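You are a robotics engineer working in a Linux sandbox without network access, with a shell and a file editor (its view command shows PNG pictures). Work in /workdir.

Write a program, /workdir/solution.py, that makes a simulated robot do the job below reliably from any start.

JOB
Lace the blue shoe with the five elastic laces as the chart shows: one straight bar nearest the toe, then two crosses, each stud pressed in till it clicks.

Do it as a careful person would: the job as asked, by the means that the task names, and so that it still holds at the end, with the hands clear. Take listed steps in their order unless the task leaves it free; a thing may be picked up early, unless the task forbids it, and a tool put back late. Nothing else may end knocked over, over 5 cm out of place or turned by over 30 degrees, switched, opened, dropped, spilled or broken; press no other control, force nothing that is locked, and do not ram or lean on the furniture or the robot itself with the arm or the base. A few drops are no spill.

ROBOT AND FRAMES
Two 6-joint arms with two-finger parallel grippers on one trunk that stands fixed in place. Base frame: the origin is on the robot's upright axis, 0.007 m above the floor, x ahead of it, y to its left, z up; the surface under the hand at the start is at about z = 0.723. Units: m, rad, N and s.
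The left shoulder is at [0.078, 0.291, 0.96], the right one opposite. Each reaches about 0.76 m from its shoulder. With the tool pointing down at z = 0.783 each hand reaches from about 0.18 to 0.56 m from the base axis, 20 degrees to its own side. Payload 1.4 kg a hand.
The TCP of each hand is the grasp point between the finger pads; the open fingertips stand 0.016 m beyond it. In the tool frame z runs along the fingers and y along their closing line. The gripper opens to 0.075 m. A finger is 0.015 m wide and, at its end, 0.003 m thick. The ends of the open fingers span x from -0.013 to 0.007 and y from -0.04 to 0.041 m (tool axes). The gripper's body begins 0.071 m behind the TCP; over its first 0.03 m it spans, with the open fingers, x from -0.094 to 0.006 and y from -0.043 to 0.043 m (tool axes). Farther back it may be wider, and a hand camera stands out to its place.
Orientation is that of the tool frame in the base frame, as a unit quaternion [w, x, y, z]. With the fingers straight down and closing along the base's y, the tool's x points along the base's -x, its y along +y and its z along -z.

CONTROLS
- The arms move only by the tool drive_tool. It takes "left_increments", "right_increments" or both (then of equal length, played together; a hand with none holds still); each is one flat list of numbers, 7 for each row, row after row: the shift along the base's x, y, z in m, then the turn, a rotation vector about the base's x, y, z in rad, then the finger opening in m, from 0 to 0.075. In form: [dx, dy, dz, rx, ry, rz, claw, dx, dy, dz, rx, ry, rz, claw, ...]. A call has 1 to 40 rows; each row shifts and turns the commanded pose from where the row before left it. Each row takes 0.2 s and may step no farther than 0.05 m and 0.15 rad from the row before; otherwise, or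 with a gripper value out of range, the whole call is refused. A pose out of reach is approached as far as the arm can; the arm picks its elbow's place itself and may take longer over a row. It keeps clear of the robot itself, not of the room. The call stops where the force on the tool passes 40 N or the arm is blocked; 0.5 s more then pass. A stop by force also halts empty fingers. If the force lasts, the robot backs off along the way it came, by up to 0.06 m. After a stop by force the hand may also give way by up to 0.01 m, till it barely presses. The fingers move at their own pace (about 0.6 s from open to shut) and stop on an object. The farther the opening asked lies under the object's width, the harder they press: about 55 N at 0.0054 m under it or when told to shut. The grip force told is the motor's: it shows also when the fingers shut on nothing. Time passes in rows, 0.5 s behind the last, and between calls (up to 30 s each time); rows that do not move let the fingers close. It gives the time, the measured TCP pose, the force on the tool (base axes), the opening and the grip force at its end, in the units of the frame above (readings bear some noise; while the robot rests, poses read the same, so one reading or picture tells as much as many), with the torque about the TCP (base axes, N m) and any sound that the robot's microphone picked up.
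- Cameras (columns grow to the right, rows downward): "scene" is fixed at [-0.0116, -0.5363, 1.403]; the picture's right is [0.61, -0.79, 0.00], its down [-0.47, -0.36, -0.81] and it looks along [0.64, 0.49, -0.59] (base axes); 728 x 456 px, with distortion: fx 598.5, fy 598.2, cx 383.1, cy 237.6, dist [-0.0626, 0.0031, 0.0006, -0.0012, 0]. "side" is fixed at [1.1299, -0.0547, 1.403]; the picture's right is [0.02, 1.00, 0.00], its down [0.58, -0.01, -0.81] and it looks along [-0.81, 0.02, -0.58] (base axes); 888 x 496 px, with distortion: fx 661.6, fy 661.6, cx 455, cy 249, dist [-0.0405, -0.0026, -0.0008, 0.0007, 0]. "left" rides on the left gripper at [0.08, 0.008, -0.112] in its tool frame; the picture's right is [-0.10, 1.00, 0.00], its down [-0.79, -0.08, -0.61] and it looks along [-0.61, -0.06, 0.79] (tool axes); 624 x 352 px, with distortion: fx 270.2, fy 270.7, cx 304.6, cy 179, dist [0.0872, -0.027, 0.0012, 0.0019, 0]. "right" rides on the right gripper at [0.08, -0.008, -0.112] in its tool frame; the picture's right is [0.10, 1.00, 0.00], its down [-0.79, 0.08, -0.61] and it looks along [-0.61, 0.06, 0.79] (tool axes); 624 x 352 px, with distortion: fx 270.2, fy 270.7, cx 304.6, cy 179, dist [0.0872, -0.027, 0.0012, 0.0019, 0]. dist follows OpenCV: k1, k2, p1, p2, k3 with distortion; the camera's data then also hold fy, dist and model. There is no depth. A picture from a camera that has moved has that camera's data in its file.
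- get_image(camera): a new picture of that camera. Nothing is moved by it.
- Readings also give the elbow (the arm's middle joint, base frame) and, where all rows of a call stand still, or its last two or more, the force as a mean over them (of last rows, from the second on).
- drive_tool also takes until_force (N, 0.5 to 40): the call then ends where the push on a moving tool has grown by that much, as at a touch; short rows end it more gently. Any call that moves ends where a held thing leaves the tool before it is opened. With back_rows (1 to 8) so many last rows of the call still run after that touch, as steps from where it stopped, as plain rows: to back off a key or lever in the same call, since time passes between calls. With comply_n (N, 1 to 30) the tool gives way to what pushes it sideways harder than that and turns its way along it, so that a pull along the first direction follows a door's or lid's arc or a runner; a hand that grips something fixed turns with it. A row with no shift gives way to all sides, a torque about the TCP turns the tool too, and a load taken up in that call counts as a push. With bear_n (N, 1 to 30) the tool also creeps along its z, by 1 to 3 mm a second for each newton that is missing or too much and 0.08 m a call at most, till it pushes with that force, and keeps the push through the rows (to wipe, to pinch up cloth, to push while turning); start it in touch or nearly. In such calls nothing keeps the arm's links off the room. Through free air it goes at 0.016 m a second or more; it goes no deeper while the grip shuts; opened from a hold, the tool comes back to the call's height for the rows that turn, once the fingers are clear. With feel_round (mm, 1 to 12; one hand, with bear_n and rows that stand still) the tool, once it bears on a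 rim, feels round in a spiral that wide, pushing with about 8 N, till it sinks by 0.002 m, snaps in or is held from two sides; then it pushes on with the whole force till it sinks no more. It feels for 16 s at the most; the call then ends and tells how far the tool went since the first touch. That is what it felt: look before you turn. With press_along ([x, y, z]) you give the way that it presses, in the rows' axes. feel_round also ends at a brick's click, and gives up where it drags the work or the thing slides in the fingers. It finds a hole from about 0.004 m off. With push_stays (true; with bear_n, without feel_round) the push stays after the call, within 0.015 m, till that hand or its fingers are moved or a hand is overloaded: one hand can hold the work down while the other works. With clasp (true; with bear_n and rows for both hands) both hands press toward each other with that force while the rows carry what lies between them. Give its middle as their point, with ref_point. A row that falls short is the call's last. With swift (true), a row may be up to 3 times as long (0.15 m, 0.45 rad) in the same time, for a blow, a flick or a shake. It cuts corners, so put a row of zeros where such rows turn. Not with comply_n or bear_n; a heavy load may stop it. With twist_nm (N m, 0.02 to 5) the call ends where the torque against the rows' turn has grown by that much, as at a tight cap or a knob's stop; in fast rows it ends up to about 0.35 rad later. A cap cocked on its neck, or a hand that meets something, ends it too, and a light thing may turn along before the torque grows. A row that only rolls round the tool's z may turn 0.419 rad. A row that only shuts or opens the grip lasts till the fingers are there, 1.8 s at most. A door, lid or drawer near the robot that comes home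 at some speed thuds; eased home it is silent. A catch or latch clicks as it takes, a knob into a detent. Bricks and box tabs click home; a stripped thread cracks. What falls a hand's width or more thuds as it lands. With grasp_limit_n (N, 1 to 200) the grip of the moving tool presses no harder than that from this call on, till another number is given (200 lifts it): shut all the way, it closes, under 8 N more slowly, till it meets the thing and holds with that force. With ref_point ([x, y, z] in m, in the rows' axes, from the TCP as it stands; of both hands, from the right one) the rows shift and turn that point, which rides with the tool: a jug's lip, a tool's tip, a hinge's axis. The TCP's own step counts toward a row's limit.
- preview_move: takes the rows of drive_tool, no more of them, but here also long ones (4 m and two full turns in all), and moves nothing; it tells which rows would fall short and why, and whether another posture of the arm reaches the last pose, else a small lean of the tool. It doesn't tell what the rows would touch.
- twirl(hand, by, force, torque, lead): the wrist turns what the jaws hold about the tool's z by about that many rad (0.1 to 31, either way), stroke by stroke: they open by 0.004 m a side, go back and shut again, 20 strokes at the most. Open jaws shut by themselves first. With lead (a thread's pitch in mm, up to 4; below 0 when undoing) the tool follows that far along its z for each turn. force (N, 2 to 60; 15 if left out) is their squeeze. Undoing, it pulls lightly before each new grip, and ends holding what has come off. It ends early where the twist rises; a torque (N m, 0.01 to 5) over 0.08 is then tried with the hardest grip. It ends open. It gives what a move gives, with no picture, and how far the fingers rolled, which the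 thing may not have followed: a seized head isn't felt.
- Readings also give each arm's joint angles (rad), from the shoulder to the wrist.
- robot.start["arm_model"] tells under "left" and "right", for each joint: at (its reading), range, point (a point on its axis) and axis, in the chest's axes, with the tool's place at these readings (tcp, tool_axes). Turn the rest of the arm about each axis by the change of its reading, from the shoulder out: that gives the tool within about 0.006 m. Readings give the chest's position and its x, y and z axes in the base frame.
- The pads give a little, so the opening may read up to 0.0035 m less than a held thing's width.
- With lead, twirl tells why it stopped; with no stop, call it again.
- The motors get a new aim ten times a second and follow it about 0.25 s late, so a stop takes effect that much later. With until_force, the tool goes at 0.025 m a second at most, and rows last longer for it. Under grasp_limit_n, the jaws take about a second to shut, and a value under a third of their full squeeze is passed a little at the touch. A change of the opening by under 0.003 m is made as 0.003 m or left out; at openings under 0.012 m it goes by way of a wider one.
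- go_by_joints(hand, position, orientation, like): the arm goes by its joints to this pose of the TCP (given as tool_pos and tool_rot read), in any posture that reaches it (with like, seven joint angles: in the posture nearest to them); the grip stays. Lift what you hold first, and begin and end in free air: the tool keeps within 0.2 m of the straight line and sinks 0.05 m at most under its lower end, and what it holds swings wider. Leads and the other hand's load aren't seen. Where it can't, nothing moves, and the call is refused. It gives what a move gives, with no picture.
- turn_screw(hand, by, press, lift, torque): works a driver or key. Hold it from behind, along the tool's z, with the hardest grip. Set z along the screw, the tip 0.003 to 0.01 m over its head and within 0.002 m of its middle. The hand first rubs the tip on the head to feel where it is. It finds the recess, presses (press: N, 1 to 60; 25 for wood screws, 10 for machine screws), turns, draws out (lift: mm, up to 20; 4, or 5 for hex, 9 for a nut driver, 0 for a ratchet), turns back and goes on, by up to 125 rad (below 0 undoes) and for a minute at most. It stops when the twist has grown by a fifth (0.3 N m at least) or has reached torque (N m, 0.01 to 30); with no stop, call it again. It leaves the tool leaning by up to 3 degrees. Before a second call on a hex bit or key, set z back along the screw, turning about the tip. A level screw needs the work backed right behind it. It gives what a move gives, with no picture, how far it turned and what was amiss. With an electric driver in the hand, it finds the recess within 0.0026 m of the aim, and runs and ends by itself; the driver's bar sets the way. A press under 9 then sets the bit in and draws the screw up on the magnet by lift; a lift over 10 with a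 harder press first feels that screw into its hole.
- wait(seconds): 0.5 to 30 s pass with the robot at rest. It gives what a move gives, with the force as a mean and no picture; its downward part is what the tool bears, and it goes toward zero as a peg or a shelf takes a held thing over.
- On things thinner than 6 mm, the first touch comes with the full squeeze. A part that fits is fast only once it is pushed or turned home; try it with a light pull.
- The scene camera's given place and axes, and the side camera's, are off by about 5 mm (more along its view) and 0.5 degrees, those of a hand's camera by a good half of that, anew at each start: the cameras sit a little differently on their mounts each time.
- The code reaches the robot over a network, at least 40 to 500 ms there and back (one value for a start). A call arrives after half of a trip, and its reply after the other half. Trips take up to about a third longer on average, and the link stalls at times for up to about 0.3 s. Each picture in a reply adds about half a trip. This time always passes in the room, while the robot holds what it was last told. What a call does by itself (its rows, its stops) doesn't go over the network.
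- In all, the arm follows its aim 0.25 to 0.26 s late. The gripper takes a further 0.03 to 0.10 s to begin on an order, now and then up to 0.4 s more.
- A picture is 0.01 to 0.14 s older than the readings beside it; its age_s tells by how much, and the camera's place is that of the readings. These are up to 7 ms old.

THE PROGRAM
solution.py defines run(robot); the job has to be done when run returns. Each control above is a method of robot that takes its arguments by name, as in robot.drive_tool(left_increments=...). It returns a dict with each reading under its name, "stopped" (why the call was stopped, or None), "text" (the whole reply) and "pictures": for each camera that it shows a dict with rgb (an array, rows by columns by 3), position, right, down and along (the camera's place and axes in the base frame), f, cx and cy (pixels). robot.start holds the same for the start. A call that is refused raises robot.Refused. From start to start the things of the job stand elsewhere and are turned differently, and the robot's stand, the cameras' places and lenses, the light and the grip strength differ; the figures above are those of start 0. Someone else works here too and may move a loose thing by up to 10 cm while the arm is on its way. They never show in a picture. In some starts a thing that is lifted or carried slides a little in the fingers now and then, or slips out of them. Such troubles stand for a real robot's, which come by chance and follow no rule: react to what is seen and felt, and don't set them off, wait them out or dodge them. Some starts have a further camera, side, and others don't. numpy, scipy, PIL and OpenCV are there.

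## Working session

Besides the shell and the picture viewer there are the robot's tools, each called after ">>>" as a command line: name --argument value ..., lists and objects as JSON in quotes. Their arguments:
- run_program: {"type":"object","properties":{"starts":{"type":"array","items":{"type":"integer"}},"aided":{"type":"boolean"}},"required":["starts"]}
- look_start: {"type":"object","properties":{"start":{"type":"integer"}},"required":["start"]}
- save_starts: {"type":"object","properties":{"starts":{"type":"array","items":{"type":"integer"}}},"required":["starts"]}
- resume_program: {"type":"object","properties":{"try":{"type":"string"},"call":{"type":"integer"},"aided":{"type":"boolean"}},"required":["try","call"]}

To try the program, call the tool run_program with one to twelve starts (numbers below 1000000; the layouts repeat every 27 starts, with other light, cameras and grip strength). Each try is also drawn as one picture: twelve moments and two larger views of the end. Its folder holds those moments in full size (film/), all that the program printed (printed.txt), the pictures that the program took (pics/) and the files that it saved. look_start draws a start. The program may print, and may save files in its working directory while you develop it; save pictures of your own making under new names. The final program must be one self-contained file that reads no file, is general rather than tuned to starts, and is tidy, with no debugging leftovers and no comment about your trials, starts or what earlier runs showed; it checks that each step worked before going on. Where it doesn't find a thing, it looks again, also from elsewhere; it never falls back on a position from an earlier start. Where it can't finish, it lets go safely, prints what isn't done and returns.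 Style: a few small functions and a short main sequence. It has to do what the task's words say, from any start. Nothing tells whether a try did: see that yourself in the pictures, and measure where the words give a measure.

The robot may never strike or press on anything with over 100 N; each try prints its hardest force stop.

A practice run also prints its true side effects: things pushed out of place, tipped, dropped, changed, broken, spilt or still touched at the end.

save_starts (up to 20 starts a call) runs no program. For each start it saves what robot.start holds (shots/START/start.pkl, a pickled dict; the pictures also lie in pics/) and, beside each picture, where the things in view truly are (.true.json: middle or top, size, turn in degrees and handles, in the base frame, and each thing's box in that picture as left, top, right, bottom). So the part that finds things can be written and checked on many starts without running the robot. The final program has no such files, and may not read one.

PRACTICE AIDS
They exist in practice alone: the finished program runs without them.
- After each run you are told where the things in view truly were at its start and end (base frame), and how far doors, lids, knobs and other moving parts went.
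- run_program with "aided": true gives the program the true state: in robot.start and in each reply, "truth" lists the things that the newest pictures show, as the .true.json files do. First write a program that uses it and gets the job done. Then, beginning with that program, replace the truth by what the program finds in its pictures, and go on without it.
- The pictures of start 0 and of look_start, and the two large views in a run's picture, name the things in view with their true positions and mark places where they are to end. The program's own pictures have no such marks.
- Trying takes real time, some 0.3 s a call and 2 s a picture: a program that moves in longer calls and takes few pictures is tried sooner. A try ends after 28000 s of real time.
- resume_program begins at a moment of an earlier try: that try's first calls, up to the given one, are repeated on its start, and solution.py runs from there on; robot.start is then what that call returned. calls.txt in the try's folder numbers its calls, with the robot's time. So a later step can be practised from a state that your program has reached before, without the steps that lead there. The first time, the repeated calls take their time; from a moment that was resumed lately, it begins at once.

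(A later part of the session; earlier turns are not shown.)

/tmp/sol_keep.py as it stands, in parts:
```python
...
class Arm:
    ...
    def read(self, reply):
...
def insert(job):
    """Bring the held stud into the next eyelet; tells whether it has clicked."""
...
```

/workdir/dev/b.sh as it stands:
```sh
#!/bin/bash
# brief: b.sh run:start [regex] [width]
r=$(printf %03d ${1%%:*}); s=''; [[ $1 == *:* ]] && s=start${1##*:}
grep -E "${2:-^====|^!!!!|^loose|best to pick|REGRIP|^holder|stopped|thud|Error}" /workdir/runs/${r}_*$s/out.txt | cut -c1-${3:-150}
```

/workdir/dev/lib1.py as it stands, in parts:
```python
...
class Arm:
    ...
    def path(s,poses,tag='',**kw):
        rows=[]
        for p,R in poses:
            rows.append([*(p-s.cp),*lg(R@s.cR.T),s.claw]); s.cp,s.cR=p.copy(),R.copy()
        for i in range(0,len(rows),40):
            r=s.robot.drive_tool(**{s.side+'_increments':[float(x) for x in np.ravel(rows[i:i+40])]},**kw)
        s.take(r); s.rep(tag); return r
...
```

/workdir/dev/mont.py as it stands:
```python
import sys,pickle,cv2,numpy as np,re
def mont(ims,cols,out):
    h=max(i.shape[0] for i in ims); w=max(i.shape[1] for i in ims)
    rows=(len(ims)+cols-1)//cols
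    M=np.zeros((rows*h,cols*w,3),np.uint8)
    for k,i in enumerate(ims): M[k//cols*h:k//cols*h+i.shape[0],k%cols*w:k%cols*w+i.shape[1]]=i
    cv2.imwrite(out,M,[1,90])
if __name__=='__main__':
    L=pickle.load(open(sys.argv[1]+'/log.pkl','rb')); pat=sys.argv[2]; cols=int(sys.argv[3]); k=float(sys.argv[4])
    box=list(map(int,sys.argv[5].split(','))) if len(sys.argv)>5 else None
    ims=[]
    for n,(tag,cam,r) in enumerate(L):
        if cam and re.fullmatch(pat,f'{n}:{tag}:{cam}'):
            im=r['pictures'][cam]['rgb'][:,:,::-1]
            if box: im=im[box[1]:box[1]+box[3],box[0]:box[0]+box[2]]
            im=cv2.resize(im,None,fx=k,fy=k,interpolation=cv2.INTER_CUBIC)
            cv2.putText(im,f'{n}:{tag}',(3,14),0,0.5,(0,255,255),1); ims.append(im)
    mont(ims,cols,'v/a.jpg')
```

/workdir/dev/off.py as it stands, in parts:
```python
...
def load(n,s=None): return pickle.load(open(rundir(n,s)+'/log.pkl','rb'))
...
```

```bash
cd /workdir && dev/b.sh 43:45 "STATE|aim|entered|held|grasp|TROUBLE|REFUSED|best|meeting|lay|stopped|would" 220 | tail -80; ls runs/043_start45
```

```text
   best for the right hand to get there 3.256
   best for the right hand to get there 0.001
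held [ 2.97  0.   15.6 ] [-0.15  0.    0.99] 0.214 moved -0.2
aim 5 [0, 1, 2, 5] [ 0.17 -0.3   0.23] cost 0.141 home True turn [0. 0. 0.] 
entered [ 0.24  1.71 -0.63]
   best to look 0.122
   best for the right hand to get there 0.015
==== STATE 105 seated [5]
   best to look 0.187
   best for the right hand to get there 0.016
   best to look 0.077
   best for the right hand to get there 0.011
   best to look 0.018
   best for the right hand to get there 0.005
   best to look 0.347
   best for the right hand to get there 0.001
   best to take hold of the stud 0.257
grasp [ 1.04  0.   15.88] [0.5  0.   0.87] [-0.43  0.87  0.25] reach 0.115 0.0 [ 0.64  0.   -0.77]
   best for the right hand to get there 0.018
held [ 2.13  0.   15.57] [0.5  0.   0.86] 0.447 moved 0.8
==== STATE 128 seated [5]
   best for the right hand to get there 0.026
held [ 2.3   0.   15.67] [0.5  0.   0.86] 0.457 moved 0.2
aim 0 [0, 1, 2] [0.02 0.69 0.71] cost 0.576 home True turn [0. 0. 0.] 
entered [-0.54  0.34  2.02]
   best to look 0.121
   best for the right hand to get there 0.015
==== STATE 143 seated [5, 0]
   best to look 0.011
   best for the left hand to get there 0.001
   best at the holder 0.53
   best for the right hand to get there 0.015
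   best to take hold of the stud 0.386
grasp [ 2.31  0.   17.55] [0.57 0.   0.82] [-0.82  0.    0.57] reach 0.093 0.0 [-0.  0. -1.]
   best for the left hand to get there 0.001
held [ 2.42  0.   18.46] [ 0.57 -0.    0.82] 0.285 moved 0.2
==== STATE 158 seated [5, 0]
   best to take hold of the stud 0.097
meeting 2.869 [0.57 0.82 0.08]
   best for the left hand to get there 0.038
held [ 2.76  0.   18.68] [ 0.57 -0.    0.82] 0.516 moved 0.4
   best to look 0.892
   best for the right hand to get there 0.148
   best to take hold of the stud 0.102
grasp [ 1.73  1.93 14.85] [-0.15  0.1   0.98] [-0.27 -0.96  0.05] reach 0.213 -0.068 [-0.87 -0.   -0.5 ]
   best for the right hand to get there 0.08
held [ 2.75 -0.   15.42] [-0.15  0.    0.99] 0.23 moved 1.0
   best for the left hand to get there 1.244
==== STATE 179 seated [5, 0]
lay [ inf  inf 0.31 0.4  0.5 ]
   best for the right hand to get there 7.258
!!!! TROUBLE there is no room for the right hand to get there best_of<travel<lay_across<insert<seat
   best for the right hand to get there 32.341
!!!! TROUBLE there is no room for the right hand to get there best_of<travel<put_down<seat<advance<lace
REFUSED go_by_joints it found no way there; nothing moved {'hand': 'left', 'position': [0.3492089919179689, 0.26526491277107983, 0.9437612140905243], 'like': [0.16102143856078016, -0.12746282221383146, 0.0, 2.10040294120
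   best for the left hand to get there 5.321
REFUSED go_by_joints it found no way there; nothing moved {'hand': 'left', 'position': [0.35834008530723294, 0.26354381859742, 0.9482538885517506], 'like': [0.16556294692597082, -0.11863754894440912, 0.0, 2.0815658514756
==== STATE 187 seated [5, 0]
lay [ inf  inf 0.31 0.4  0.5 ]
   best for the right hand to get there 18.102
!!!! TROUBLE there is no room for the right hand to get there best_of<travel<lay_across<insert<seat
  [190] r t=448.6 lag [  45  -90 -367  763    7   76] F [0.4, -4.8, -6.6] w 0.01 50.6  ['right hand out of reach, approached as far as the arm can: row 3 (row 3: the arm would meet the other arm; short by 0.006 m and 0.0
REFUSED go_by_joints it found no way there; nothing moved {'hand': 'right', 'position': [0.44298760378046814, 0.19335949469439126, 0.9633961378741382], 'like': [1.033735583327901, 0.7184846836361775, 0.0, 1.7300887050306
!!!! TROUBLE the right arm was stopped drive<follow<move<lift<seat<advance<lace
REFUSED go_by_joints it found no way there; nothing moved {'hand': 'left', 'position': [0.3628710097663136, 0.2611820172114556, 0.941043410036397], 'like': [0.1606524022117929, -0.10497088500606883, 0.0, 2.10056268814484
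   best for the left hand to get there 6.259
==== STATE 194 seated [5, 0]
lay [ inf  inf 0.31 0.4  0.5 ]
   best for the right hand to get there 12.917
!!!! TROUBLE there is no room for the right hand to get there best_of<travel<lay_across<insert<seat
  [196] r t=458.4 lag [ -14 -312 -275  963  -53   88] F [-0.1, -8.4, -10.0] w 0.01 50.5  ['right hand out of reach, approached as far as the arm can: row 2 (row 2: the arm would meet the other arm; short by 0.021 m and 0
REFUSED go_by_joints it found no way there; nothing moved {'hand': 'right', 'position': [0.4520179415231553, 0.19818019752983793, 1.014963998970288], 'like': [1.0438648912848294, 0.8322696437372001, 0.0, 1.67037600119209
!!!! TROUBLE the right arm was stopped drive<follow<move<lift<seat<advance<lace
    lay_across(job, stud)
  File "solution.py", line 1445, in lay_across
    arm.follow(paths[best_of(np.array(costs) / 3, f"for the {arm.side} hand to get there")])
  File "solution.py", line 900, in best_of
    raise Trouble(f"the {self.side} arm was stopped")
<run_path>.Trouble: the right arm was stopped
    if TROUBLES[0] > globals().get('MAX_TROUBLES', 5): raise RuntimeError('enough')
calls.txt
film
film.png
log.pkl
out.txt
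pics
printed.txt
solution.py
```

```bash
cd /workdir && cat dev/off.py; grep -n "STATE 158" -A60 runs/043_start45/out.txt | grep -v settle | cut -c1-250 | head -60; ls runs/043_start45/film; grep -h "^meeting" runs/04[23]_*/out.txt | awk '{print $2, $3}' | sort -n | awk '{printf "%s%s ", $1, $2}'
```

```text
import sys,json,glob,re
sys.path.insert(0,'/workdir/dev')
def run(r): pass
for _f in sorted(glob.glob('/workdir/src/*.py')): exec(compile(open(_f).read(),_f,'exec'))
exec(open('/workdir/dev/hooks.py').read())
from mont import mont
def start(s): return pickle.load(open(f'/workdir/shots/{s}/start.pkl','rb'))
class Fake:
    def __init__(s,n): s.start=start(n)
def rundir(n,s=None): return glob.glob(f'/workdir/runs/{int(n):03d}_*'+(f'start{s}' if s is not None else ''))[0]
def load(n,s=None): return pickle.load(open(rundir(n,s)+'/log.pkl','rb'))
ARMS={k:Arm(Fake(0),k) for k in('left','right')}
def viewof(e):
    p=dict(e['pic']); p['rgb']=cv2.imdecode(p['rgb'],1); v=View(p)
    if 'q' in e: v.q=e['q']; v.tool=Pose(*e['tool']) if 'tool' in e else Pose(*e.get('lean',()))@ARMS[e['cam']].forward(e['q']+e['offset'])@Pose(e.get('shift',np.zeros(3))); v.pose=v.tool@Pose(*e['mount']); v.width=e['width']
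    return v
def drawstud(view,studs,reach=0.022,k=6,edges=False,at=None):
    at=studs[0].p if at is None else at
    half=int(reach/view.pixel_size(at)); c=view.project(at).round()-half; k=300/(2*half+1) if k is None or k==6 else k
    im=cv2.resize(cv2.getRectSubPix(view.rgb,(2*half+1,)*2,tuple(c+half)),None,fx=k,fy=k,interpolation=cv2.INTER_CUBIC).clip(0,255).astype(np.uint8)[:,:,::-1].copy()
    if edges:
        P=Patch(view,at,(half-0.5)*view.pixel_size(at)); m=cv2.resize(P.to_edge,im.shape[:2])<P.size*0.22; im[m]=(255,255,255)
    for s,col in zip(studs,[(0,255,0),(255,0,255),(255,255,0)]):
        pts,w=stud_outline(s,view.pose.p)
        for p,ww in zip((view.project(pts)-c+0.5)*k-0.5,w):
            if ww>0.1: cv2.circle(im,tuple((p*8).astype(int)),10,col,-1,cv2.LINE_AA,3)
    return im
def jobof(D,call,s):
    job=Job(Fake(s%27 if s>26 else s)); load_state(job,D['state'][call]); return job
def gname(g): 
    th=np.arctan2(-g.z[0],g.z[2]); R=turn(LEFT*th)@g.R; return 'phi %d th %d'%(round(np.arctan2(R[1,0],R[0,0])/DEG),round(th/DEG))
334:==== STATE 158 seated [5, 0]
335-   best to take hold of the stud 0.097
336-meeting 2.869 [0.57 0.82 0.08]
337-   best for the left hand to get there 0.038
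338-  [159] l t=388.7 lag [-12  21 -22  16 -17 -17] F [-5.9, -1.8, -2.5] w 0.01 50.8  
339-held [ 2.76  0.   18.68] [ 0.57 -0.    0.82] 0.516 moved 0.4
340-   ERR true-believed [ 0.87  1.   -0.5 ] tilt 33 vs 33
341-   best to look 0.892
342-   best for the right hand to get there 0.148
343-  [161] r t=396.8 lag [ 11  22 -12 -22 -20 -16] F [-2.3, -7.1, 5.0] w 0.025 0.2  
344-  [163] r t=400.0 lag [  7  14 -10  -8 -10  18] F [-2.1, -2.3, 2.2] w 0.025 0.1  
345-spot [477.5  238.5  888.73] 0.521
346-spot [483.5  250.5  894.73] 0.28
347-spot [465.5  222.   923.23] 0.275
348-spot [489.5  262.5  900.73] 0.273
349-dangling [ 8.09  1.09 -4.82  8.44  0.41 -4.59] [0.51 0.85 0.11] [0.51 0.85 0.1 ]
350-dangling [ 7.98  0.08 -4.77]
351-   TRUE [0.475, 0.253, 0.948] yaw 157.0 tilt 33
352-   TRUE [0.473, 0.243, 0.892] yaw -28.0 tilt 96
353-   best to take hold of the stud 0.102
354-grasp [ 1.73  1.93 14.85] [-0.15  0.1   0.98] [-0.27 -0.96  0.05] reach 0.213 -0.068 [-0.87 -0.   -0.5 ]
355-   best for the right hand to get there 0.08
356-  [165] r t=403.5 lag [ 11  30 -21  17 -13 -17] F [-2.9, -7.5, 3.8] w 0.025 0.1  
357-  [166] r t=405.8 lag [-11  28 -22  23 -14  18] F [-4.5, -6.2, 5.4] w 0.025 0.1  
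359-refind [ 0.5  0.  -0. ] 1.012
360-  [168] r t=407.8 lag [-10  28 -18  22 -12  18] F [-4.6, -6.6, 4.5] w 0.025 0.0  
362-  [169] r t=409.4 lag [12 15 15 17 13  9] F [1.0, -0.3, 1.1] w 0.025 0.0  
364-refind [-0.75  0.   -0.  ] 0.919
365-  [171] r t=411.2 lag [-11  28 -18  19 -18  17] F [-6.3, -7.3, 4.5] w 0.025 0.1  
367-  [172] r t=412.8 lag [ -7  14  17  10 -19  11] F [0.4, 1.1, 1.4] w 0.025 0.0  
369-  [173] r t=414.4 lag [ -5  15  16  10 -16  17] F [1.1, 2.1, 1.0] w 0.025 0.0  
371-  [174] r t=416.3 lag [-5 14  8 10 -9  9] F [-0.1, 0.2, 0.9] w 0.01 50.8  
372-held [ 2.75 -0.   15.42] [-0.15  0.    0.99] 0.23 moved 1.0
373-   ERR true-believed [-5.73 -0.31 -2.17] tilt 102 vs 101
374-  [176] l t=417.9 lag [-13  21 -22  16 -15 -15] F [0.5, -0.6, 0.9] w 0.03 0.2  
375-   best for the left hand to get there 1.244
376-  [178] l t=425.0 lag [-13 -12  14 -21   8  11] F [4.3, -2.2, 1.3] w 0.03 0.1  
377-==== STATE 179 seated [5, 0]
378-lay [ inf  inf 0.31 0.4  0.5 ]
379-   best for the right hand to get there 7.258
380-!!!! TROUBLE there is no room for the right hand to get there best_of<travel<lay_across<insert<seat
381-  [180] r t=428.5 lag [ -6  31 -19 -24 -15 -16] F [-4.3, -6.4, 5.5] w 0.01 50.7  
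382-  [181] r t=431.1 lag [  5 -68   7 -14  -8  20] F [3.9, 6.5, -9.1] w 0.01 50.6  
383-  [182] r t=433.7 lag [ 31 -64  -2 -19  -7   9] F [4.9, 1.4, -6.6] w 0.01 51.3  
384-   best for the right hand to get there 32.341
385-!!!! TROUBLE there is no room for the right hand to get there best_of<travel<put_down<seat<advance<lace
386-  [184] l t=435.7 lag [  9   5   2 -11 -32   3] F [0.2, 2.3, 2.6] w 0.03 0.0  
387-REFUSED go_by_joints it found no way there; nothing moved {'hand': 'left', 'position': [0.3492089919179689, 0.26526491277107983, 0.9437612140905243], 'like': [0.16102143856078016, -0.12746282221383146, 0.0, 2.1004029412075917, 0.7569726595215664,
388-  [185] l t=438.4 lag [ 13 -17 -31  11   6  12] F [0.0, 3.4, -3.2] w 0.03 0.1  
389-   best for the left hand to get there 5.321
390-  [186] l t=440.9 lag [ 14  32  35 -16 -58   9] F [0.0, 4.4, 9.8] w 0.029 0.1  
391-REFUSED go_by_joints it found no way there; nothing moved {'hand': 'left', 'position': [0.35834008530723294, 0.26354381859742, 0.9482538885517506], 'like': [0.16556294692597082, -0.11863754894440912, 0.0, 2.081565851475672, 0.7392541965900509, 1.
392-==== STATE 187 seated [5, 0]
393-lay [ inf  inf 0.31 0.4  0.5 ]
394-   best for the right hand to get there 18.102
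00_0s.png
01_32s.png
02_59s.png
03_82s.png
04_107s.png
05_146s.png
06_174s.png
07_220s.png
08_261s.png
09_325s.png
10_409s.png
11_459s.png
0.674[0.15 0.674[0.15 0.676[0.15 0.743[0.15 1.27[0.15 1.274[0.15 1.278[0.15 1.312[0.15 1.332[0.15 1.335[0.15 1.377[0.15 1.385[0.15 1.417[0.15 1.418[0.15 1.431[0.15 1.448[0.15 1.449[0.15 1.46[0.15 1.471[0.15 1.494[0.15 1.495[0.15 1.5[0.15 1.509[0.15 1.54[0.15 1.552[0.15 1.555[0.15 1.574[0.15 1.58[0.15 1.583[0.15 1.625[0.15 1.641[0.15 1.643[0.15 1.706[0.15 1.727[0.15 1.748[0.15 1.75[0.15 1.758[0.15 1.787[0.15 1.792[0.15 1.792[0.15 1.874[0.15 1.897[0.15 1.9[0.15 1.981[0.15 2.101[0.15 2.119[0.15 2.12[0.15 2.142[0.15 2.145[0.15 2.281[0.15 2.324[0.15 2.326[0.15 2.403[0.15 2.513[0.15 2.577[0.15 2.63[0.15 2.662[0.15 2.663[0.15 2.668[0.15 2.829[0.57 2.845[0.57 2.858[0.57 2.869[0.57 3.315[0.15 3.327[0.15 3.392[0.15 3.708[0.57 3.83[0.57 
```

View /workdir/runs/043_start45/film.png

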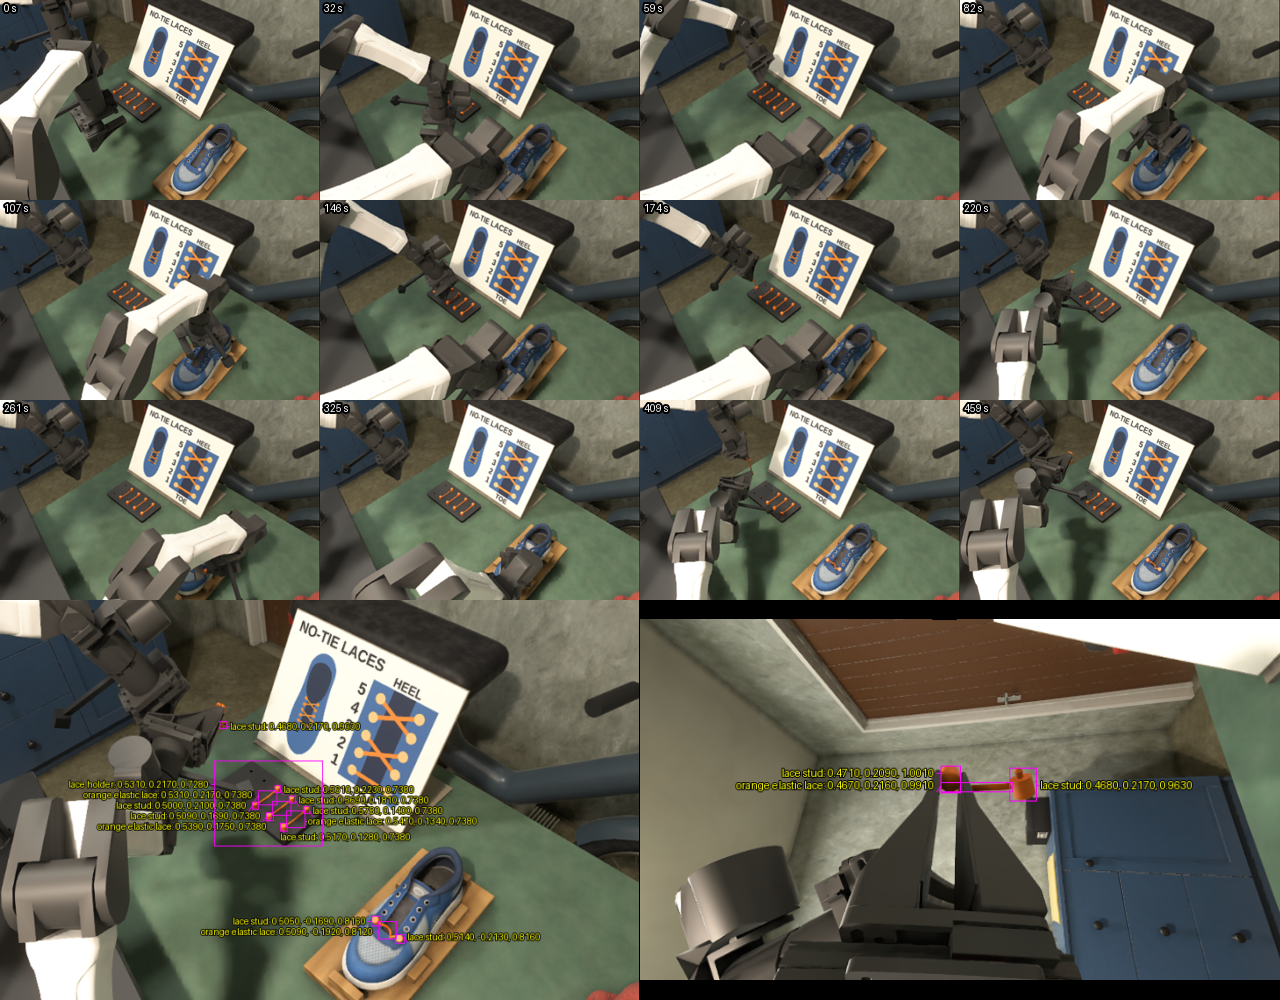

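```bash
cd /workdir && python - <<'E'
import json,glob
import numpy as np
for s in range(27):
    T={}
    for f in glob.glob(f'shots/{s}/pics/*.true.json'):
        d=json.load(open(f))
        d=d if isinstance(d,list) else d.get('things',d)
        for t in d:
            if 'stud' in t['name'] or 'elastic' in t['name'] or 'tongue' in t['name']: continue
            c=t.get('centre',t.get('top',t.get('middle')))
            T[(t['name'],tuple(np.round(c,2)))]=t.get('size')
    print(s,'; '.join(f"{k[0][:14]} {k[1][0]:.2f},{k[1][1]:.2f} h{v[2] if v else None}" for k,v in T.items()))
E
```

```text
0 lace holder 0.54,0.05 h0.014
1 
2 
3 
4 
5 
6 
7 
8 lace holder 0.56,0.13 h0.014
9 
10 
11 lace holder 0.57,0.14 h0.014
12 
13 
14 
15 
16 
17 
18 lace holder 0.53,0.22 h0.014
19 
20 
21 lace holder 0.57,0.12 h0.014
22 
23 
24 
25 lace holder 0.57,0.04 h0.014
26 
```

```bash
cd /workdir && cat dev/mont.py; python - <<'E'
import json,glob,sys
import numpy as np, cv2
sys.path.insert(0,'dev')
out=[]
for s in range(27):
    P=[]
    for f in glob.glob(f'shots/{s}/pics/*.true.json'):
        d=json.load(open(f))
        d=d if isinstance(d,list) else d.get('things',d)
        P+=[t['centre'] for t in d if 'stud' in t['name']]
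    out.append(np.round(np.mean(P,0)[:2],2).tolist() if P else None)
print(out)
ims=[]
for s in range(27):
    f=glob.glob(f'shots/{s}/pics/*side.png')
    if f:
        im=cv2.resize(cv2.imread(f[0]),(320,179),interpolation=cv2.INTER_AREA); cv2.putText(im,str(s),(3,15),0,0.5,(0,255,255),1); ims.append(im)
print(len(ims))
while len(ims)%4: ims.append(0*ims[0])
cv2.imwrite('v/a.jpg',np.vstack([np.hstack(ims[i:i+4]) for i in range(0,len(ims),4)]))
E
```

```text
import sys,pickle,cv2,numpy as np,re
def mont(ims,cols,out):
    h=max(i.shape[0] for i in ims); w=max(i.shape[1] for i in ims)
    rows=(len(ims)+cols-1)//cols
    M=np.zeros((rows*h,cols*w,3),np.uint8)
    for k,i in enumerate(ims): M[k//cols*h:k//cols*h+i.shape[0],k%cols*w:k%cols*w+i.shape[1]]=i
    cv2.imwrite(out,M,[1,90])
if __name__=='__main__':
    L=pickle.load(open(sys.argv[1]+'/log.pkl','rb')); pat=sys.argv[2]; cols=int(sys.argv[3]); k=float(sys.argv[4])
    box=list(map(int,sys.argv[5].split(','))) if len(sys.argv)>5 else None
    ims=[]
    for n,(tag,cam,r) in enumerate(L):
        if cam and re.fullmatch(pat,f'{n}:{tag}:{cam}'):
            im=r['pictures'][cam]['rgb'][:,:,::-1]
            if box: im=im[box[1]:box[1]+box[3],box[0]:box[0]+box[2]]
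            im=cv2.resize(im,None,fx=k,fy=k,interpolation=cv2.INTER_CUBIC)
            cv2.putText(im,f'{n}:{tag}',(3,14),0,0.5,(0,255,255),1); ims.append(im)
    mont(ims,cols,'v/a.jpg')
[[0.54, 0.05], [0.61, 0.06], [0.62, 0.17], [0.62, -0.06], [0.57, -0.02], [0.57, 0.14], [0.59, 0.04], [0.57, -0.12], [0.56, 0.13], [0.57, -0.03], [0.59, 0.11], [0.57, 0.14], [0.62, 0.05], [0.65, 0.06], [0.6, 0.02], [0.56, -0.05], [0.57, 0.0], [0.6, 0.09], [0.53, 0.22], [0.56, 0.02], [0.56, -0.08], [0.57, 0.12], [0.6, 0.03], [0.59, 0.03], [0.55, 0.05], [0.57, 0.04], [0.61, 0.03]]
27
```

View /workdir/v/a.jpg

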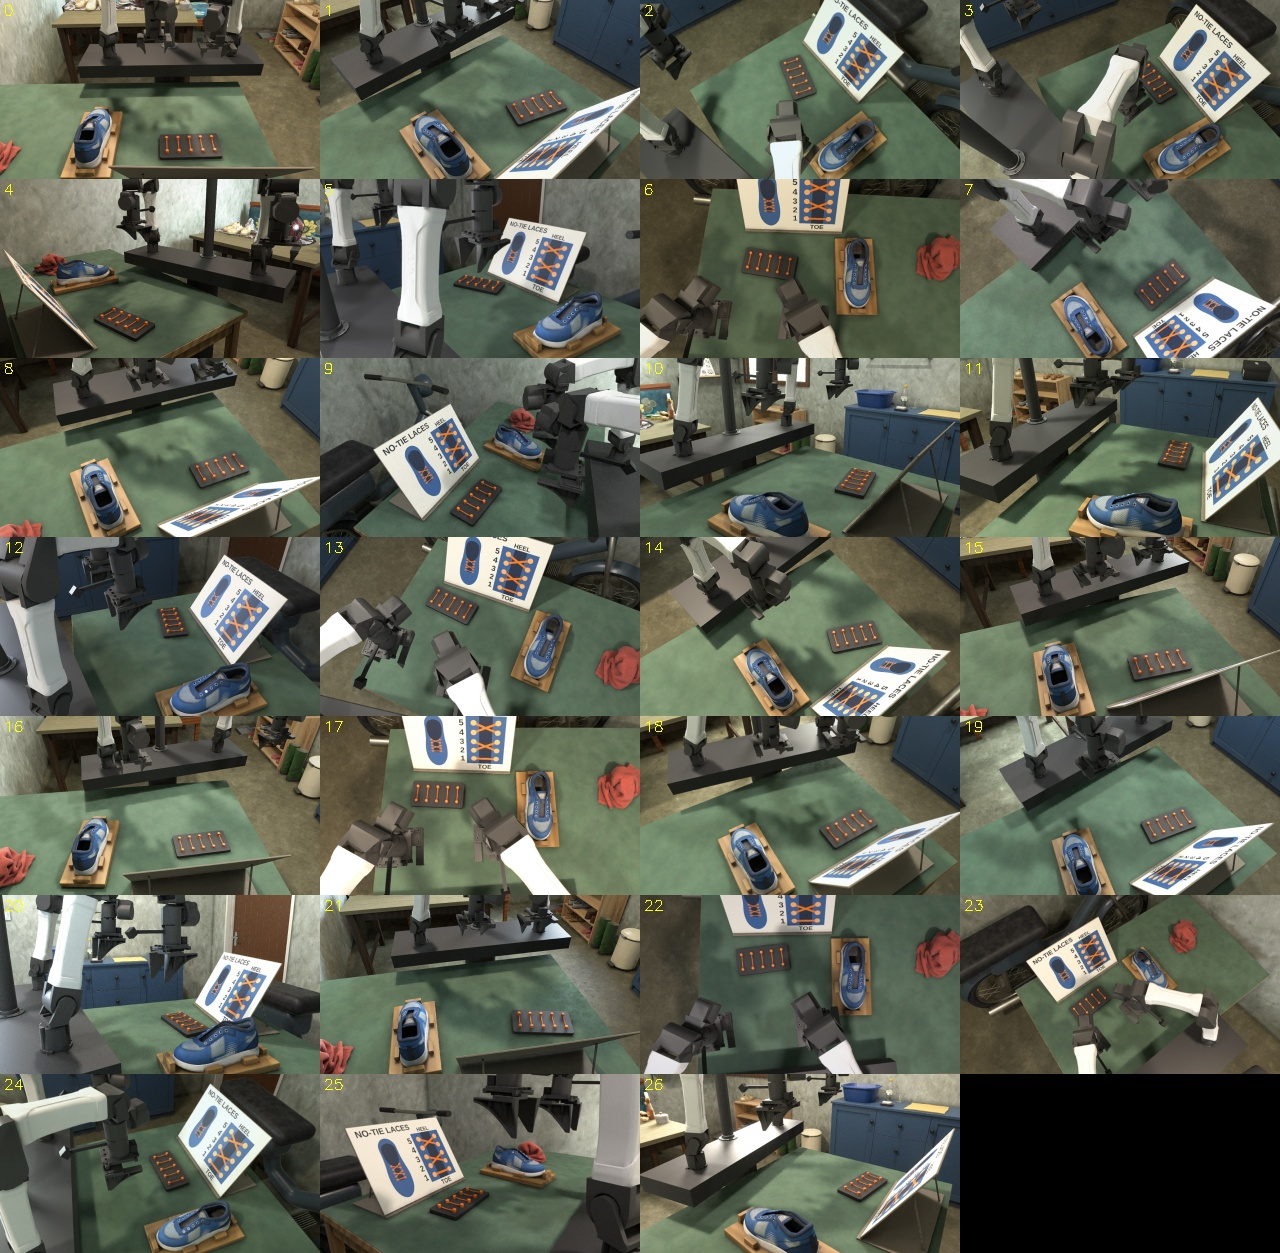

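```bash
cd /workdir && cat dev/ho.py | head -30; python - <<'E'
import glob,re,numpy as np
ok=[];bad=[]
for f in sorted(glob.glob('runs/04[123]_*/out.txt')):
    blocks=open(f).read().split('==== STATE')
    for b in blocks:
        if 'entered' not in b: continue
        after=b[b.index('entered'):]
        G=[np.array(m.split(),float) for m in re.findall(r'pressed \[.*?\] \[(.*?)\]',after)]
        if not G: continue
        side=[round(float(np.hypot(*g[:2])),1) for g in G]
        (ok if 'snap' in after else bad).append((f[5:16],b.split()[0],side,[round(g[2]) for g in G]))
print(len(ok),'stages at snap',np.bincount([len(o[2]) for o in ok]))
print('before snap, side max:',sorted([max(o[2][:-1]) for o in ok if len(o[2])>1])[-15:])
print('at snap',sorted([o[2][-1] for o in ok])[-15:])
for o in ok:
    if len(o[2])>3: print(o)
for b in bad: print('BAD',b)
E
python dev/ho.py "[(42,s) for s in (33,34,35,37,38,40)]+[(43,s) for s in (33,39,41,42,43,44,45,46)]" | cut -c1-200 | tail -75
```

```text
exec(open('/workdir/dev/off.py').read())
for r,s in eval(sys.argv[1]):
    D=load(r,s); L=D['log']
    for i,e in enumerate(L):
        if e['tag'].startswith('close_on<hand_over') and L[i+1]['tag'].startswith('check_held'):
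            out=[]
            for f in (L[i-1],e,L[i+1]):
                tool=Pose(*f['tool']); TRUTH[0]=f['truth']
                S=[t for t in f['truth'] if 'stud' in t['name']]; t=min(S,key=lambda t:norm(t['centre']-tool(FINGERTIP)))
                p,R,sp,sR=f['draw'][0]; b=Pose(sp,sR)
                if f is not L[i+1]: b=tool.inverse()@b
                out.append('%s %s t%d'%((tool.inverse()(np.array(t['centre']))*1e3-[0,0,3]).round(1),(b.p*1e3).round(1),t['tilt']))
            print(r,s,e['call'],' | '.join(out[1:]), 'tool tilt',round(np.arccos(-tool.z[2])/DEG), gname(b))
138 stages at snap [  0  13 108  13   3   1]
before snap, side max: [1.8, 1.9, 2.0, 2.0, 2.0, 2.0, 2.2, 2.2, 2.5, 2.6, 2.8, 3.6, 4.0, 4.1, 6.3]
at snap [3.3, 3.4, 3.6, 3.8, 3.8, 3.9, 3.9, 4.3, 4.4, 5.1, 5.2, 5.3, 5.8, 8.7, 10.0]
('042_start35', '318', [1.7, 3.5, 6.3, 10.0], [1, 4, 6, 10])
('042_start37', '588', [0.4, 1.0, 1.6, 5.1], [4, 7, 9, 13])
('043_start41', '681', [3.6, 4.0, 4.1, 5.8], [5, 6, 8, 11])
('043_start43', '370', [0.7, 1.1, 1.6, 4.0, 5.2], [2, 3, 3, 7, 9])
BAD ('042_start37', '352', [0.6, 1.5, 2.9, 4.8, 4.9, 2.2, 8.9], [1, 3, 5, 7, 6, 7, 7])
BAD ('042_start40', '612', [0.7, 1.7, 2.5, 6.9], [3, 6, 8, 13])
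BAD ('043_start42', '124', [1.1, 2.0, 3.4, 5.8, 6.9, 3.7, 7.8, 2.5], [1, 2, 3, 6, 5, 6, 4, 4])
BAD ('043_start42', '162', [0.3, 0.6, 0.5, 0.4, 0.6, 2.0, 2.1, 2.8], [1, 2, 3, 3, 4, 4, 4, 6])
BAD ('043_start42', '197', [0.3, 0.5, 0.7, 0.8, 1.1, 1.5, 2.4, 2.8], [1, 2, 3, 3, 3, 4, 4, 6])
BAD ('043_start42', '230', [0.7, 1.3, 1.6, 3.1, 2.1, 2.2, 3.7, 2.8], [1, 2, 3, 4, 4, 5, 6, 6])
BAD ('043_start42', '264', [0.6, 1.0, 1.1, 2.8, 1.9, 2.3, 3.3, 3.6], [2, 2, 3, 5, 4, 5, 5, 6])
BAD ('043_start42', '300', [1.2, 1.3, 1.7, 3.0, 2.2, 2.4, 3.4, 4.1], [1, 2, 3, 5, 4, 5, 5, 6])
BAD ('043_start46', '377', [3.9, 7.7, 9.0], [4, 8, 10])
BAD ('043_start46', '556', [7.5, 14.3], [8, 14])Traceback (most recent call last):
  File "/workdir/dev/ho.py", line 3, in <module>
    D=load(r,s); L=D['log']
  File "<string>", line 11, in load
EOFError: Ran out of input
```

```bash
cd /workdir && ls -la runs/04[23]_*/log.pkl; df -h /workdir | tail -1; python dev/ho.py "[(43,s) for s in (39,41,43,44,45,46)]" | cut -c1-200 | tail -75; dev/b.sh 43:46 "STATE|aim|entered|pressed|PEG|held|grasp|TROUBLE|lay|^loose" 200 | awk '/STATE 35[0-9]/,/STATE 4[2-9][0-9]/' | head -40
```

```text
-rw-r--r-- 1 agent agent 60532600 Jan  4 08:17 runs/042_start33/log.pkl
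-rw-r--r-- 1 agent agent 46652656 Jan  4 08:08 runs/042_start34/log.pkl
-rw-r--r-- 1 agent agent 47432793 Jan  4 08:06 runs/042_start35/log.pkl
-rw-r--r-- 1 agent agent 42652539 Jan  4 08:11 runs/042_start37/log.pkl
-rw-r--r-- 1 agent agent 44511551 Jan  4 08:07 runs/042_start38/log.pkl
-rw-r--r-- 1 agent agent 56060017 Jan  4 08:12 runs/042_start40/log.pkl
-rw-r--r-- 1 agent agent 58687974 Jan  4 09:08 runs/043_start33/log.pkl
-rw-r--r-- 1 agent agent 51319282 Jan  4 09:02 runs/043_start39/log.pkl
-rw-r--r-- 1 agent agent 58548871 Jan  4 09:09 runs/043_start41/log.pkl
-rw-r--r-- 1 agent agent 29374914 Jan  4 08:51 runs/043_start42/log.pkl
-rw-r--r-- 1 agent agent 56402721 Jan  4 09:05 runs/043_start43/log.pkl
-rw-r--r-- 1 agent agent 49179823 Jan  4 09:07 runs/043_start44/log.pkl
-rw-r--r-- 1 agent agent 16976757 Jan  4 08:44 runs/043_start45/log.pkl
-rw-r--r-- 1 agent agent 48347083 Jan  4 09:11 runs/043_start46/log.pkl
/dev/vda        252G  6.0G   76G   8% /
43 39 79 [-8.  -1.9 20.3] [-2.5  0.1 18.4] t96 | [-3.7 -2.8 17.4] [ 2.1  0.  15.4] t105 tool tilt 102 phi -90 th 0
43 39 173 [-8.2 -2.8 19.5] [-2.  -1.1 19.1] t96 | [-4.8 -2.9 16.7] [ 2.1 -0.  14.4] t101 tool tilt 101 phi -90 th 0
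43 39 266 [-8.4 -0.5 18.5] [-2.6 -0.4 18.4] t96 | [-4.9 -0.  16.7] [ 2.4 -0.  14.9] t101 tool tilt 101 phi -105 th -2
43 39 384 [-8.   0.3 19.1] [-2.   0.4 18.6] t96 | [-3.7 -1.7 16.4] [ 3.1  0.  14.6] t105 tool tilt 100 phi -105 th 3
43 39 496 [-8.4 -0.4 19.5] [-2.2  1.2 17.8] t96 | [-5.4 -2.1 17.4] [ 0.9 -0.  14.7] t102 tool tilt 102 phi -90 th 0
43 41 77 [ 1.3  0.1 18.8] [ 0.2  0.4 19.4] t96 | [ 2.2 -0.1 15.8] [ 2.3 -0.  15.2] t103 tool tilt 102 phi 90 th 0
43 41 159 [ 1.4 -0.7 19. ] [ 0.9 -0.3 19.7] t96 | [ 1.3 -0.4 16.6] [ 1.8 -0.  15.2] t102 tool tilt 101 phi 90 th 0
43 41 249 [ 1.   3.1 18.9] [ 0.9  3.  20.1] t95 | [ 1.3  0.1 14.6] [ 2.1  0.  15.5] t101 tool tilt 101 phi 105 th -1
43 41 365 [ 0.6 -0.6 18.9] [ 0.4 -0.7 20.2] t96 | [ 2.1  0.2 17.4] [ 3.2 -0.  15.5] t104 tool tilt 102 phi 90 th 0
43 41 459 [ 1.6  2.1 20. ] [ 0.9  2.3 20.6] t96 | [ 3.1  0.7 16. ] [ 2.7 -0.  15.2] t105 tool tilt 103 phi 90 th 0
43 43 79 [-9.2  1.7 15.4] [-4.1  1.7 16.5] t96 | [-4.2 -0.8 15.7] [ 1.7 -0.  15. ] t103 tool tilt 103 phi -90 th 0
43 43 175 [-6.7  0.4 18. ] [-1.3  0.3 18.4] t96 | [-3.   0.4 17.3] [ 3.9 -0.  16.2] t102 tool tilt 101 phi -90 th 0
43 43 294 [-8.6  2.6 17.2] [-3.9  1.1 17. ] t96 | [-3.1  1.  14.5] [ 2.5  0.  15.2] t101 tool tilt 101 phi -105 th -1
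43 43 417 [-8.7  1.9 15.8] [-3.1  0.3 16.7] t95 | [-2.8  0.4 14.7] [ 2.9  0.  15. ] t104 tool tilt 101 phi -105 th 3
43 43 540 [-10.   -0.6  16.7] [-3.9 -1.4 16.9] t96 | [-5.1  0.1 15.9] [ 1.4 -0.  15.4] t102 tool tilt 101 phi -90 th 0
43 44 78 [-1.4  2.2 18. ] [-3.   1.1 18.7] t96 | [ 3.3 -0.6 14.8] [ 2.  -0.  14.8] t98 tool tilt 101 phi -90 th 0
43 44 166 [-0.3  0.2 16.8] [-1.5 -0.9 18.2] t96 | [ 3.3 -0.4 15. ] [ 1.4 -0.  15.5] t102 tool tilt 102 phi -90 th 0
43 44 258 [-1.9  0.6 17.8] [-2.6 -0.4 18.9] t96 | [ 1.7 -0.6 15.5] [ 1.8  0.  14.9] t101 tool tilt 102 phi -105 th -1
43 44 368 [-1.4  0.9 17.4] [-2.5  0.4 18.2] t96 | [ 1.6 -0.4 16. ] [ 1.8 -0.  15.5] t106 tool tilt 103 phi -90 th 0
43 44 494 [-1.4  0.4 16.9] [-3.4  0.5 18.7] t96 | [ 2.3 -0.3 16.4] [ 2.  -0.  15.6] t102 tool tilt 102 phi -90 th 0
43 45 81 [-0.2  0.3 15.2] [ 6.6  0.9 18. ] t96 | [-4.8 -0.8 14.7] [ 3.1 -0.  15.7] t98 tool tilt 99 phi -105 th 8
43 45 170 [-0.4  0.1 13.6] [ 4.9  0.4 16.7] t96 | [-3.4 -0.3 13.2] [ 2.7 -0.  15.4] t102 tool tilt 99 phi -105 th 8
43 46 75 [ 6.3  0.1 17.9] [ 6.1  0.5 17.1] t96 | [ 1.6 -0.6 19.5] [ 2.6 -0.  16.1] t99 tool tilt 101 phi -105 th 4
43 46 159 [ 7.4  0.4 18.5] [ 7.   0.9 17.2] t96 | [ 1.2  0.  16.6] [ 1.4 -0.  14.7] t101 tool tilt 100 phi -105 th 4
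43 46 246 [-3.4  4.2 19.5] [-3.2  3.8 18.4] t96 | [-0.5 -0.2 16.6] [ 1.7  0.  15.4] t102 tool tilt 102 phi -105 th -1
43 46 364 [ 3.6  2.3 17.8] [ 5.1  0.3 19.1] t95 | [-0.8  1.9 18.9] [ 2.3  0.  16.4] t96 tool tilt 102 phi 90 th 0
43 46 545 [ 2.3  1.6 17.9] [ 2.7 -0.6 19.1] t96 | [ 2.   1.7 19.7] [ 3.9  0.  16.8] t99 tool tilt 104 phi 90 th 0
==== STATE 353 seated [5, 0, 7, 1, 6, 2]
held [ 1.66  0.   17.08] [ 0.57 -0.    0.82] 0.399 moved 0.4
grasp [ 1.  -2.  14.7] [-0.  -0.1  1. ] [0.  1.  0.1] reach 0.123 -0.0 [-0.64 -0.   -0.77]
held [ 2.28  0.   16.37] [-0. -0.  1.] 0.306 moved 1.6
==== STATE 377 seated [5, 0, 7, 1, 6, 2]
lay [inf inf inf inf inf]
held [ 2.45  0.   16.47] [-0. -0.  1.] 0.388 moved 0.2
aim 9 [9] [ 0.72  0.14 -0.04] cost 0.24 home True turn [-0.  0. 15.] 
   PEG true [-2.33  4.61 -8.39] mine [ -1.91   1.56 -10.51] tilt 55 of 49 yaw 121.0 of 28 shoe [ 437. -371.  810.] w 0.01
entered [-0.55 -0.35 -1.6 ]
   PEG true [-0.91  1.85 -0.36] mine [-1.21 -0.75 -1.64] tilt 56 of 49 yaw 122.0 of 28 shoe [ 437. -371.  810.] w 0.01
pressed [ 0. 16.] [-0.02  3.9   3.85]
   PEG true [-0.51  3.19  1.65] mine [-2.18  2.87  2.26] tilt 68 of 49 yaw 132.0 of 28 shoe [ 437. -371.  810.] w 0.01
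pressed [ 0. 24.] [-0.16  7.73  7.79]
   PEG true [-1.34  4.43  2.97] mine [-3.28  6.39  6.24] tilt 85 of 49 yaw 174.0 of 28 shoe [ 437. -371.  810.] w 0.01
pressed [ 0. 31.] [-0.68  8.99  9.53]
   PEG true [-1.34  4.43  2.97] mine [-4.1   7.44  7.99] tilt 89 of 49 yaw -168.0 of 28 shoe [ 437. -371.  810.] w 0.01
==== STATE 394 seated [5, 0, 7, 1, 6, 2]
loose [66.66 29.47 40.27] [ 0.54 -0.84 -0.1 ] [-0.8  -0.55  0.26] 0.908
grasp [ 1.01  0.   15.88] [-0.42  0.    0.91] [-0.23 -0.97 -0.11] reach 0.264 0.0 [ 0. -0. -1.]
held [ 0.9   0.   16.07] [-0.42 -0.    0.91] 0.322 moved -0.6
==== STATE 414 seated [5, 0, 7, 1, 6, 2]
lay [ inf  inf 3.23 0.45 0.51]
held [ 1.07  0.   16.18] [-0.42 -0.    0.91] 0.297 moved 0.2
aim 9 [] [0. 0. 0.] cost 0.432 home True turn [-0. -6. -0.] 
   PEG true [13.99 11.19 -5.51] mine [  9.48 -20.95  -5.32] tilt 49 of 46 yaw 142.0 of -18 shoe [ 473. -339.  827.] w 0.01
!!!! TROUBLE something is in the way of the right hand settle<insert<seat
==== STATE 434 seated [5, 0, 7, 1, 6, 2]
```

```bash
cd /workdir && grep -H "^aim" runs/04[23]_*/out.txt | grep -F " [] " | cut -c1-150; grep -h "^aim" runs/04[23]_*/out.txt | wc -l; grep -h "^lay" runs/04[23]_*/out.txt | sort | uniq -c | sort -rn | head -5; grep -H "^lay" runs/04[23]_*/out.txt | grep -v " 0\.\| 1\.\|\[0\.\|\[1\." ; grep -H TROUBLE runs/04[23]_*/out.txt | cut -c6-170
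```

```text
runs/042_start33/out.txt:aim 1 [] [0. 0. 0.] cost 0.32 home True turn [-6.  0.  0.] 
runs/042_start33/out.txt:aim 7 [] [0. 0. 0.] cost 2.081 home False turn [19.54 -5.24 29.69] 
runs/042_start33/out.txt:aim 8 [] [0. 0. 0.] cost 1.5 home False turn [-14.14 -14.14   0.  ] 
runs/042_start33/out.txt:aim 8 [] [0. 0. 0.] cost 0.026 home True turn [0. 0. 0.] stuck
runs/042_start33/out.txt:aim 9 [] [0. 0. 0.] cost 1.832 home False turn [-19.54  -5.24 -29.69] 
runs/042_start34/out.txt:aim 1 [] [0. 0. 0.] cost 0.23 home True turn [0. 0. 0.] 
runs/042_start34/out.txt:aim 4 [] [0. 0. 0.] cost 1.568 home False turn [19.89 -2.62 14.85] 
runs/042_start34/out.txt:aim 4 [] [0. 0. 0.] cost 0.368 home True turn [ 5.97 -0.79 14.99] stuck
runs/042_start35/out.txt:aim 6 [] [0. 0. 0.] cost 1.361 home True turn [0. 0. 0.] 
runs/042_start35/out.txt:aim 1 [] [0. 0. 0.] cost 0.262 home True turn [-6.  0. -0.] 
runs/042_start37/out.txt:aim 6 [] [0. 0. 0.] cost 0.346 home True turn [0. 0. 0.] 
runs/042_start37/out.txt:aim 7 [] [0. 0. 0.] cost 1.852 home False turn [-31.82  -4.19 -14.61] 
runs/042_start38/out.txt:aim 5 [] [0. 0. 0.] cost 0.364 home True turn [0. 0. 0.] 
runs/042_start38/out.txt:aim 8 [] [0. 0. 0.] cost 0.505 home True turn [0. 0. 0.] 
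runs/042_start38/out.txt:aim 9 [] [0. 0. 0.] cost 1.543 home False turn [-20.   0.   0.] 
runs/042_start38/out.txt:aim 9 [] [0. 0. 0.] cost 0.083 home True turn [0. 0. 0.] stuck
runs/042_start40/out.txt:aim 1 [] [0. 0. 0.] cost 0.989 home True turn [  5.97   0.79 -14.99] 
runs/042_start40/out.txt:aim 3 [] [0. 0. 0.] cost 3.23 home False turn [-11.78 -43.95  28.43] 
runs/042_start40/out.txt:aim 4 [] [0. 0. 0.] cost 1.63 home False turn [19.89 -2.62 14.85] 
runs/042_start40/out.txt:aim 4 [] [0. 0. 0.] cost 0.239 home True turn [ 6.  0. -0.] stuck
runs/042_start40/out.txt:aim 4 [] [0. 0. 0.] cost 0.172 home True turn [0. 0. 0.] stuck
runs/043_start33/out.txt:aim 1 [] [0. 0. 0.] cost 0.118 home True turn [0. 0. 0.] 
runs/043_start33/out.txt:aim 8 [] [0. 0. 0.] cost 0.733 home True turn [0. 0. 0.] 
runs/043_start33/out.txt:aim 9 [] [0. 0. 0.] cost 2.635 home False turn [  0. -32.  -0.] 
runs/043_start33/out.txt:aim 9 [] [0. 0. 0.] cost 0.516 home True turn [0. 0. 0.] stuck
runs/043_start39/out.txt:aim 2 [] [0. 0. 0.] cost 1.485 home False turn [20. -0. -0.] 
runs/043_start39/out.txt:aim 3 [] [0. 0. 0.] cost 1.499 home False turn [ 14.14 -14.14  -0.  ] 
runs/043_start39/out.txt:aim 3 [] [0. 0. 0.] cost 0.029 home True turn [0. 0. 0.] stuck
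runs/043_start39/out.txt:aim 4 [] [0. 0. 0.] cost 1.708 home False turn [19.89 -2.62 14.85] 
runs/043_start41/out.txt:aim 8 [] [0. 0. 0.] cost 0.776 home True turn [-6.  0.  0.] 
runs/043_start41/out.txt:aim 3 [] [0. 0. 0.] cost 0.2 home True turn [0. 0. 0.] 
runs/043_start41/out.txt:aim 9 [] [0. 0. 0.] cost 3.018 home False turn [ -0. -45.  -0.] 
runs/043_start41/out.txt:aim 9 [] [0. 0. 0.] cost 0.364 home True turn [ 0. -6. -0.] 
runs/043_start43/out.txt:aim 3 [] [0. 0. 0.] cost 2.993 home False turn [ 42.62 -17.65  42.62] 
runs/043_start43/out.txt:aim 4 [] [0. 0. 0.] cost 1.577 home False turn [19.89 -2.62 14.85] 
runs/043_start43/out.txt:aim 4 [] [0. 0. 0.] cost 0.211 home True turn [0. 0. 0.] stuck
runs/043_start44/out.txt:aim 1 [] [0. 0. 0.] cost 1.066 home True turn [0. 0. 0.] 
runs/043_start44/out.txt:aim 2 [] [0. 0. 0.] cost 1.486 home False turn [20.  0.  0.] 
runs/043_start44/out.txt:aim 3 [] [0. 0. 0.] cost 1.499 home False turn [ 14.14 -14.14   0.  ] 
runs/043_start44/out.txt:aim 3 [] [0. 0. 0.] cost 0.109 home True turn [0. 0. 0.] 
runs/043_start44/out.txt:aim 4 [] [0. 0. 0.] cost 1.578 home False turn [19.89 -2.62 14.85] 
runs/043_start44/out.txt:aim 4 [] [0. 0. 0.] cost 0.246 home True turn [0. 0. 0.] 
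runs/043_start46/out.txt:aim 1 [] [0. 0. 0.] cost 0.246 home True turn [0. 0. 0.] 
runs/043_start46/out.txt:aim 9 [] [0. 0. 0.] cost 0.432 home True turn [-0. -6. -0.] 
runs/043_start46/out.txt:aim 9 [] [0. 0. 0.] cost 0.372 home True turn [-0.  0. 15.] 
158
      6 lay [0.12 0.2  0.3  0.4  0.5 ]
      6 lay [ inf 0.21 0.3  0.4  0.5 ]
      5 lay [0.13 0.2  0.3  0.4  0.5 ]
      4 lay [0.14 0.2  0.3  0.4  0.5 ]
      3 lay [inf inf inf inf inf]
runs/042_start40/out.txt:lay [inf inf inf inf inf]
runs/043_start46/out.txt:lay [inf inf inf inf inf]
runs/043_start46/out.txt:lay [inf inf inf inf inf]
042_start33/out.txt:!!!! TROUBLE something is in the way of the right hand settle<close_on<take_loose<take_from_shoe<advance<lace
042_start33/out.txt:!!!! TROUBLE the right hand holds no stud check_held<close_on<take_loose<take_from_shoe<advance<lace
042_start33/out.txt:!!!! TROUBLE something is in the way of the right hand settle<close_on<take_loose<take_from_shoe<advance<lace
042_start33/out.txt:!!!! TROUBLE something is in the way of the right hand settle<close_on<take_loose<take_from_shoe<advance<lace
042_start33/out.txt:!!!! TROUBLE something is in the way of the right hand settle<close_on<take_loose<take_from_shoe<advance<lace
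042_start33/out.txt:!!!! TROUBLE something is in the way of the right hand settle<close_on<take_loose<take_from_shoe<advance<lace
042_start33/out.txt:    if TROUBLES[0] > globals().get('MAX_TROUBLES', 5): raise RuntimeError('enough')
042_start34/out.txt:!!!! TROUBLE something is in the way of the right hand settle<close_on<hand_over<advance<lace
042_start35/out.txt:!!!! TROUBLE something is in the way of the right hand settle<close_on<hand_over<advance<lace
043_start33/out.txt:!!!! TROUBLE the right hand holds no stud check_held<close_on<take_loose<take_from_shoe<advance<lace
043_start33/out.txt:!!!! TROUBLE the stud cannot be brought to its eyelet in this grip insert<seat
043_start33/out.txt:!!!! TROUBLE the stud cannot be brought to its eyelet in this grip insert<seat
043_start33/out.txt:!!!! TROUBLE something is in the way of the right hand settle<close_on<take_loose<take_from_shoe<advance<lace
043_start41/out.txt:!!!! TROUBLE something is in the way of the right hand settle<close_on<take_loose<take_from_shoe<advance<lace
043_start41/out.txt:!!!! TROUBLE something is in the way of the right hand settle<close_on<take_loose<take_from_shoe<advance<lace
043_start41/out.txt:!!!! TROUBLE something is in the way of the right hand settle<close_on<take_loose<take_from_shoe<advance<lace
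043_start41/out.txt:!!!! TROUBLE something is in the way of the right hand settle<close_on<take_loose<take_from_shoe<advance<lace
043_start45/out.txt:!!!! TROUBLE there is no room for the right hand to get there best_of<travel<lay_across<insert<seat
043_start45/out.txt:!!!! TROUBLE there is no room for the right hand to get there best_of<travel<put_down<seat<advance<lace
043_start45/out.txt:!!!! TROUBLE there is no room for the right hand to get there best_of<travel<lay_across<insert<seat
043_start45/out.txt:!!!! TROUBLE the right arm was stopped drive<follow<move<lift<seat<advance<lace
043_start45/out.txt:!!!! TROUBLE there is no room for the right hand to get there best_of<travel<lay_across<insert<seat
043_start45/out.txt:!!!! TROUBLE the right arm was stopped drive<follow<move<lift<seat<advance<lace
043_start45/out.txt:    if TROUBLES[0] > globals().get('MAX_TROUBLES', 5): raise RuntimeError('enough')
043_start46/out.txt:!!!! TROUBLE something is in the way of the right hand settle<insert<seat
043_start46/out.txt:!!!! TROUBLE the right arm was stopped drive<follow<move<settle<close_on<hand_over<advance<lace
043_start46/out.txt:!!!! TROUBLE the right arm was stopped drive<follow<travel<find_dangling<hand_over<advance<lace
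043_start46/out.txt:!!!! TROUBLE the right arm was stopped drive<follow<travel<close_on<hand_over<advance<lace
043_start46/out.txt:!!!! TROUBLE the shoe cannot be made out check_shoe<seat<advance<lace
043_start46/out.txt:!!!! TROUBLE the loose stud cannot be made out find_loose<take_astray<advance<lace
043_start46/out.txt:    if TROUBLES[0] > globals().get('MAX_TROUBLES', 5): raise RuntimeError('enough')
```

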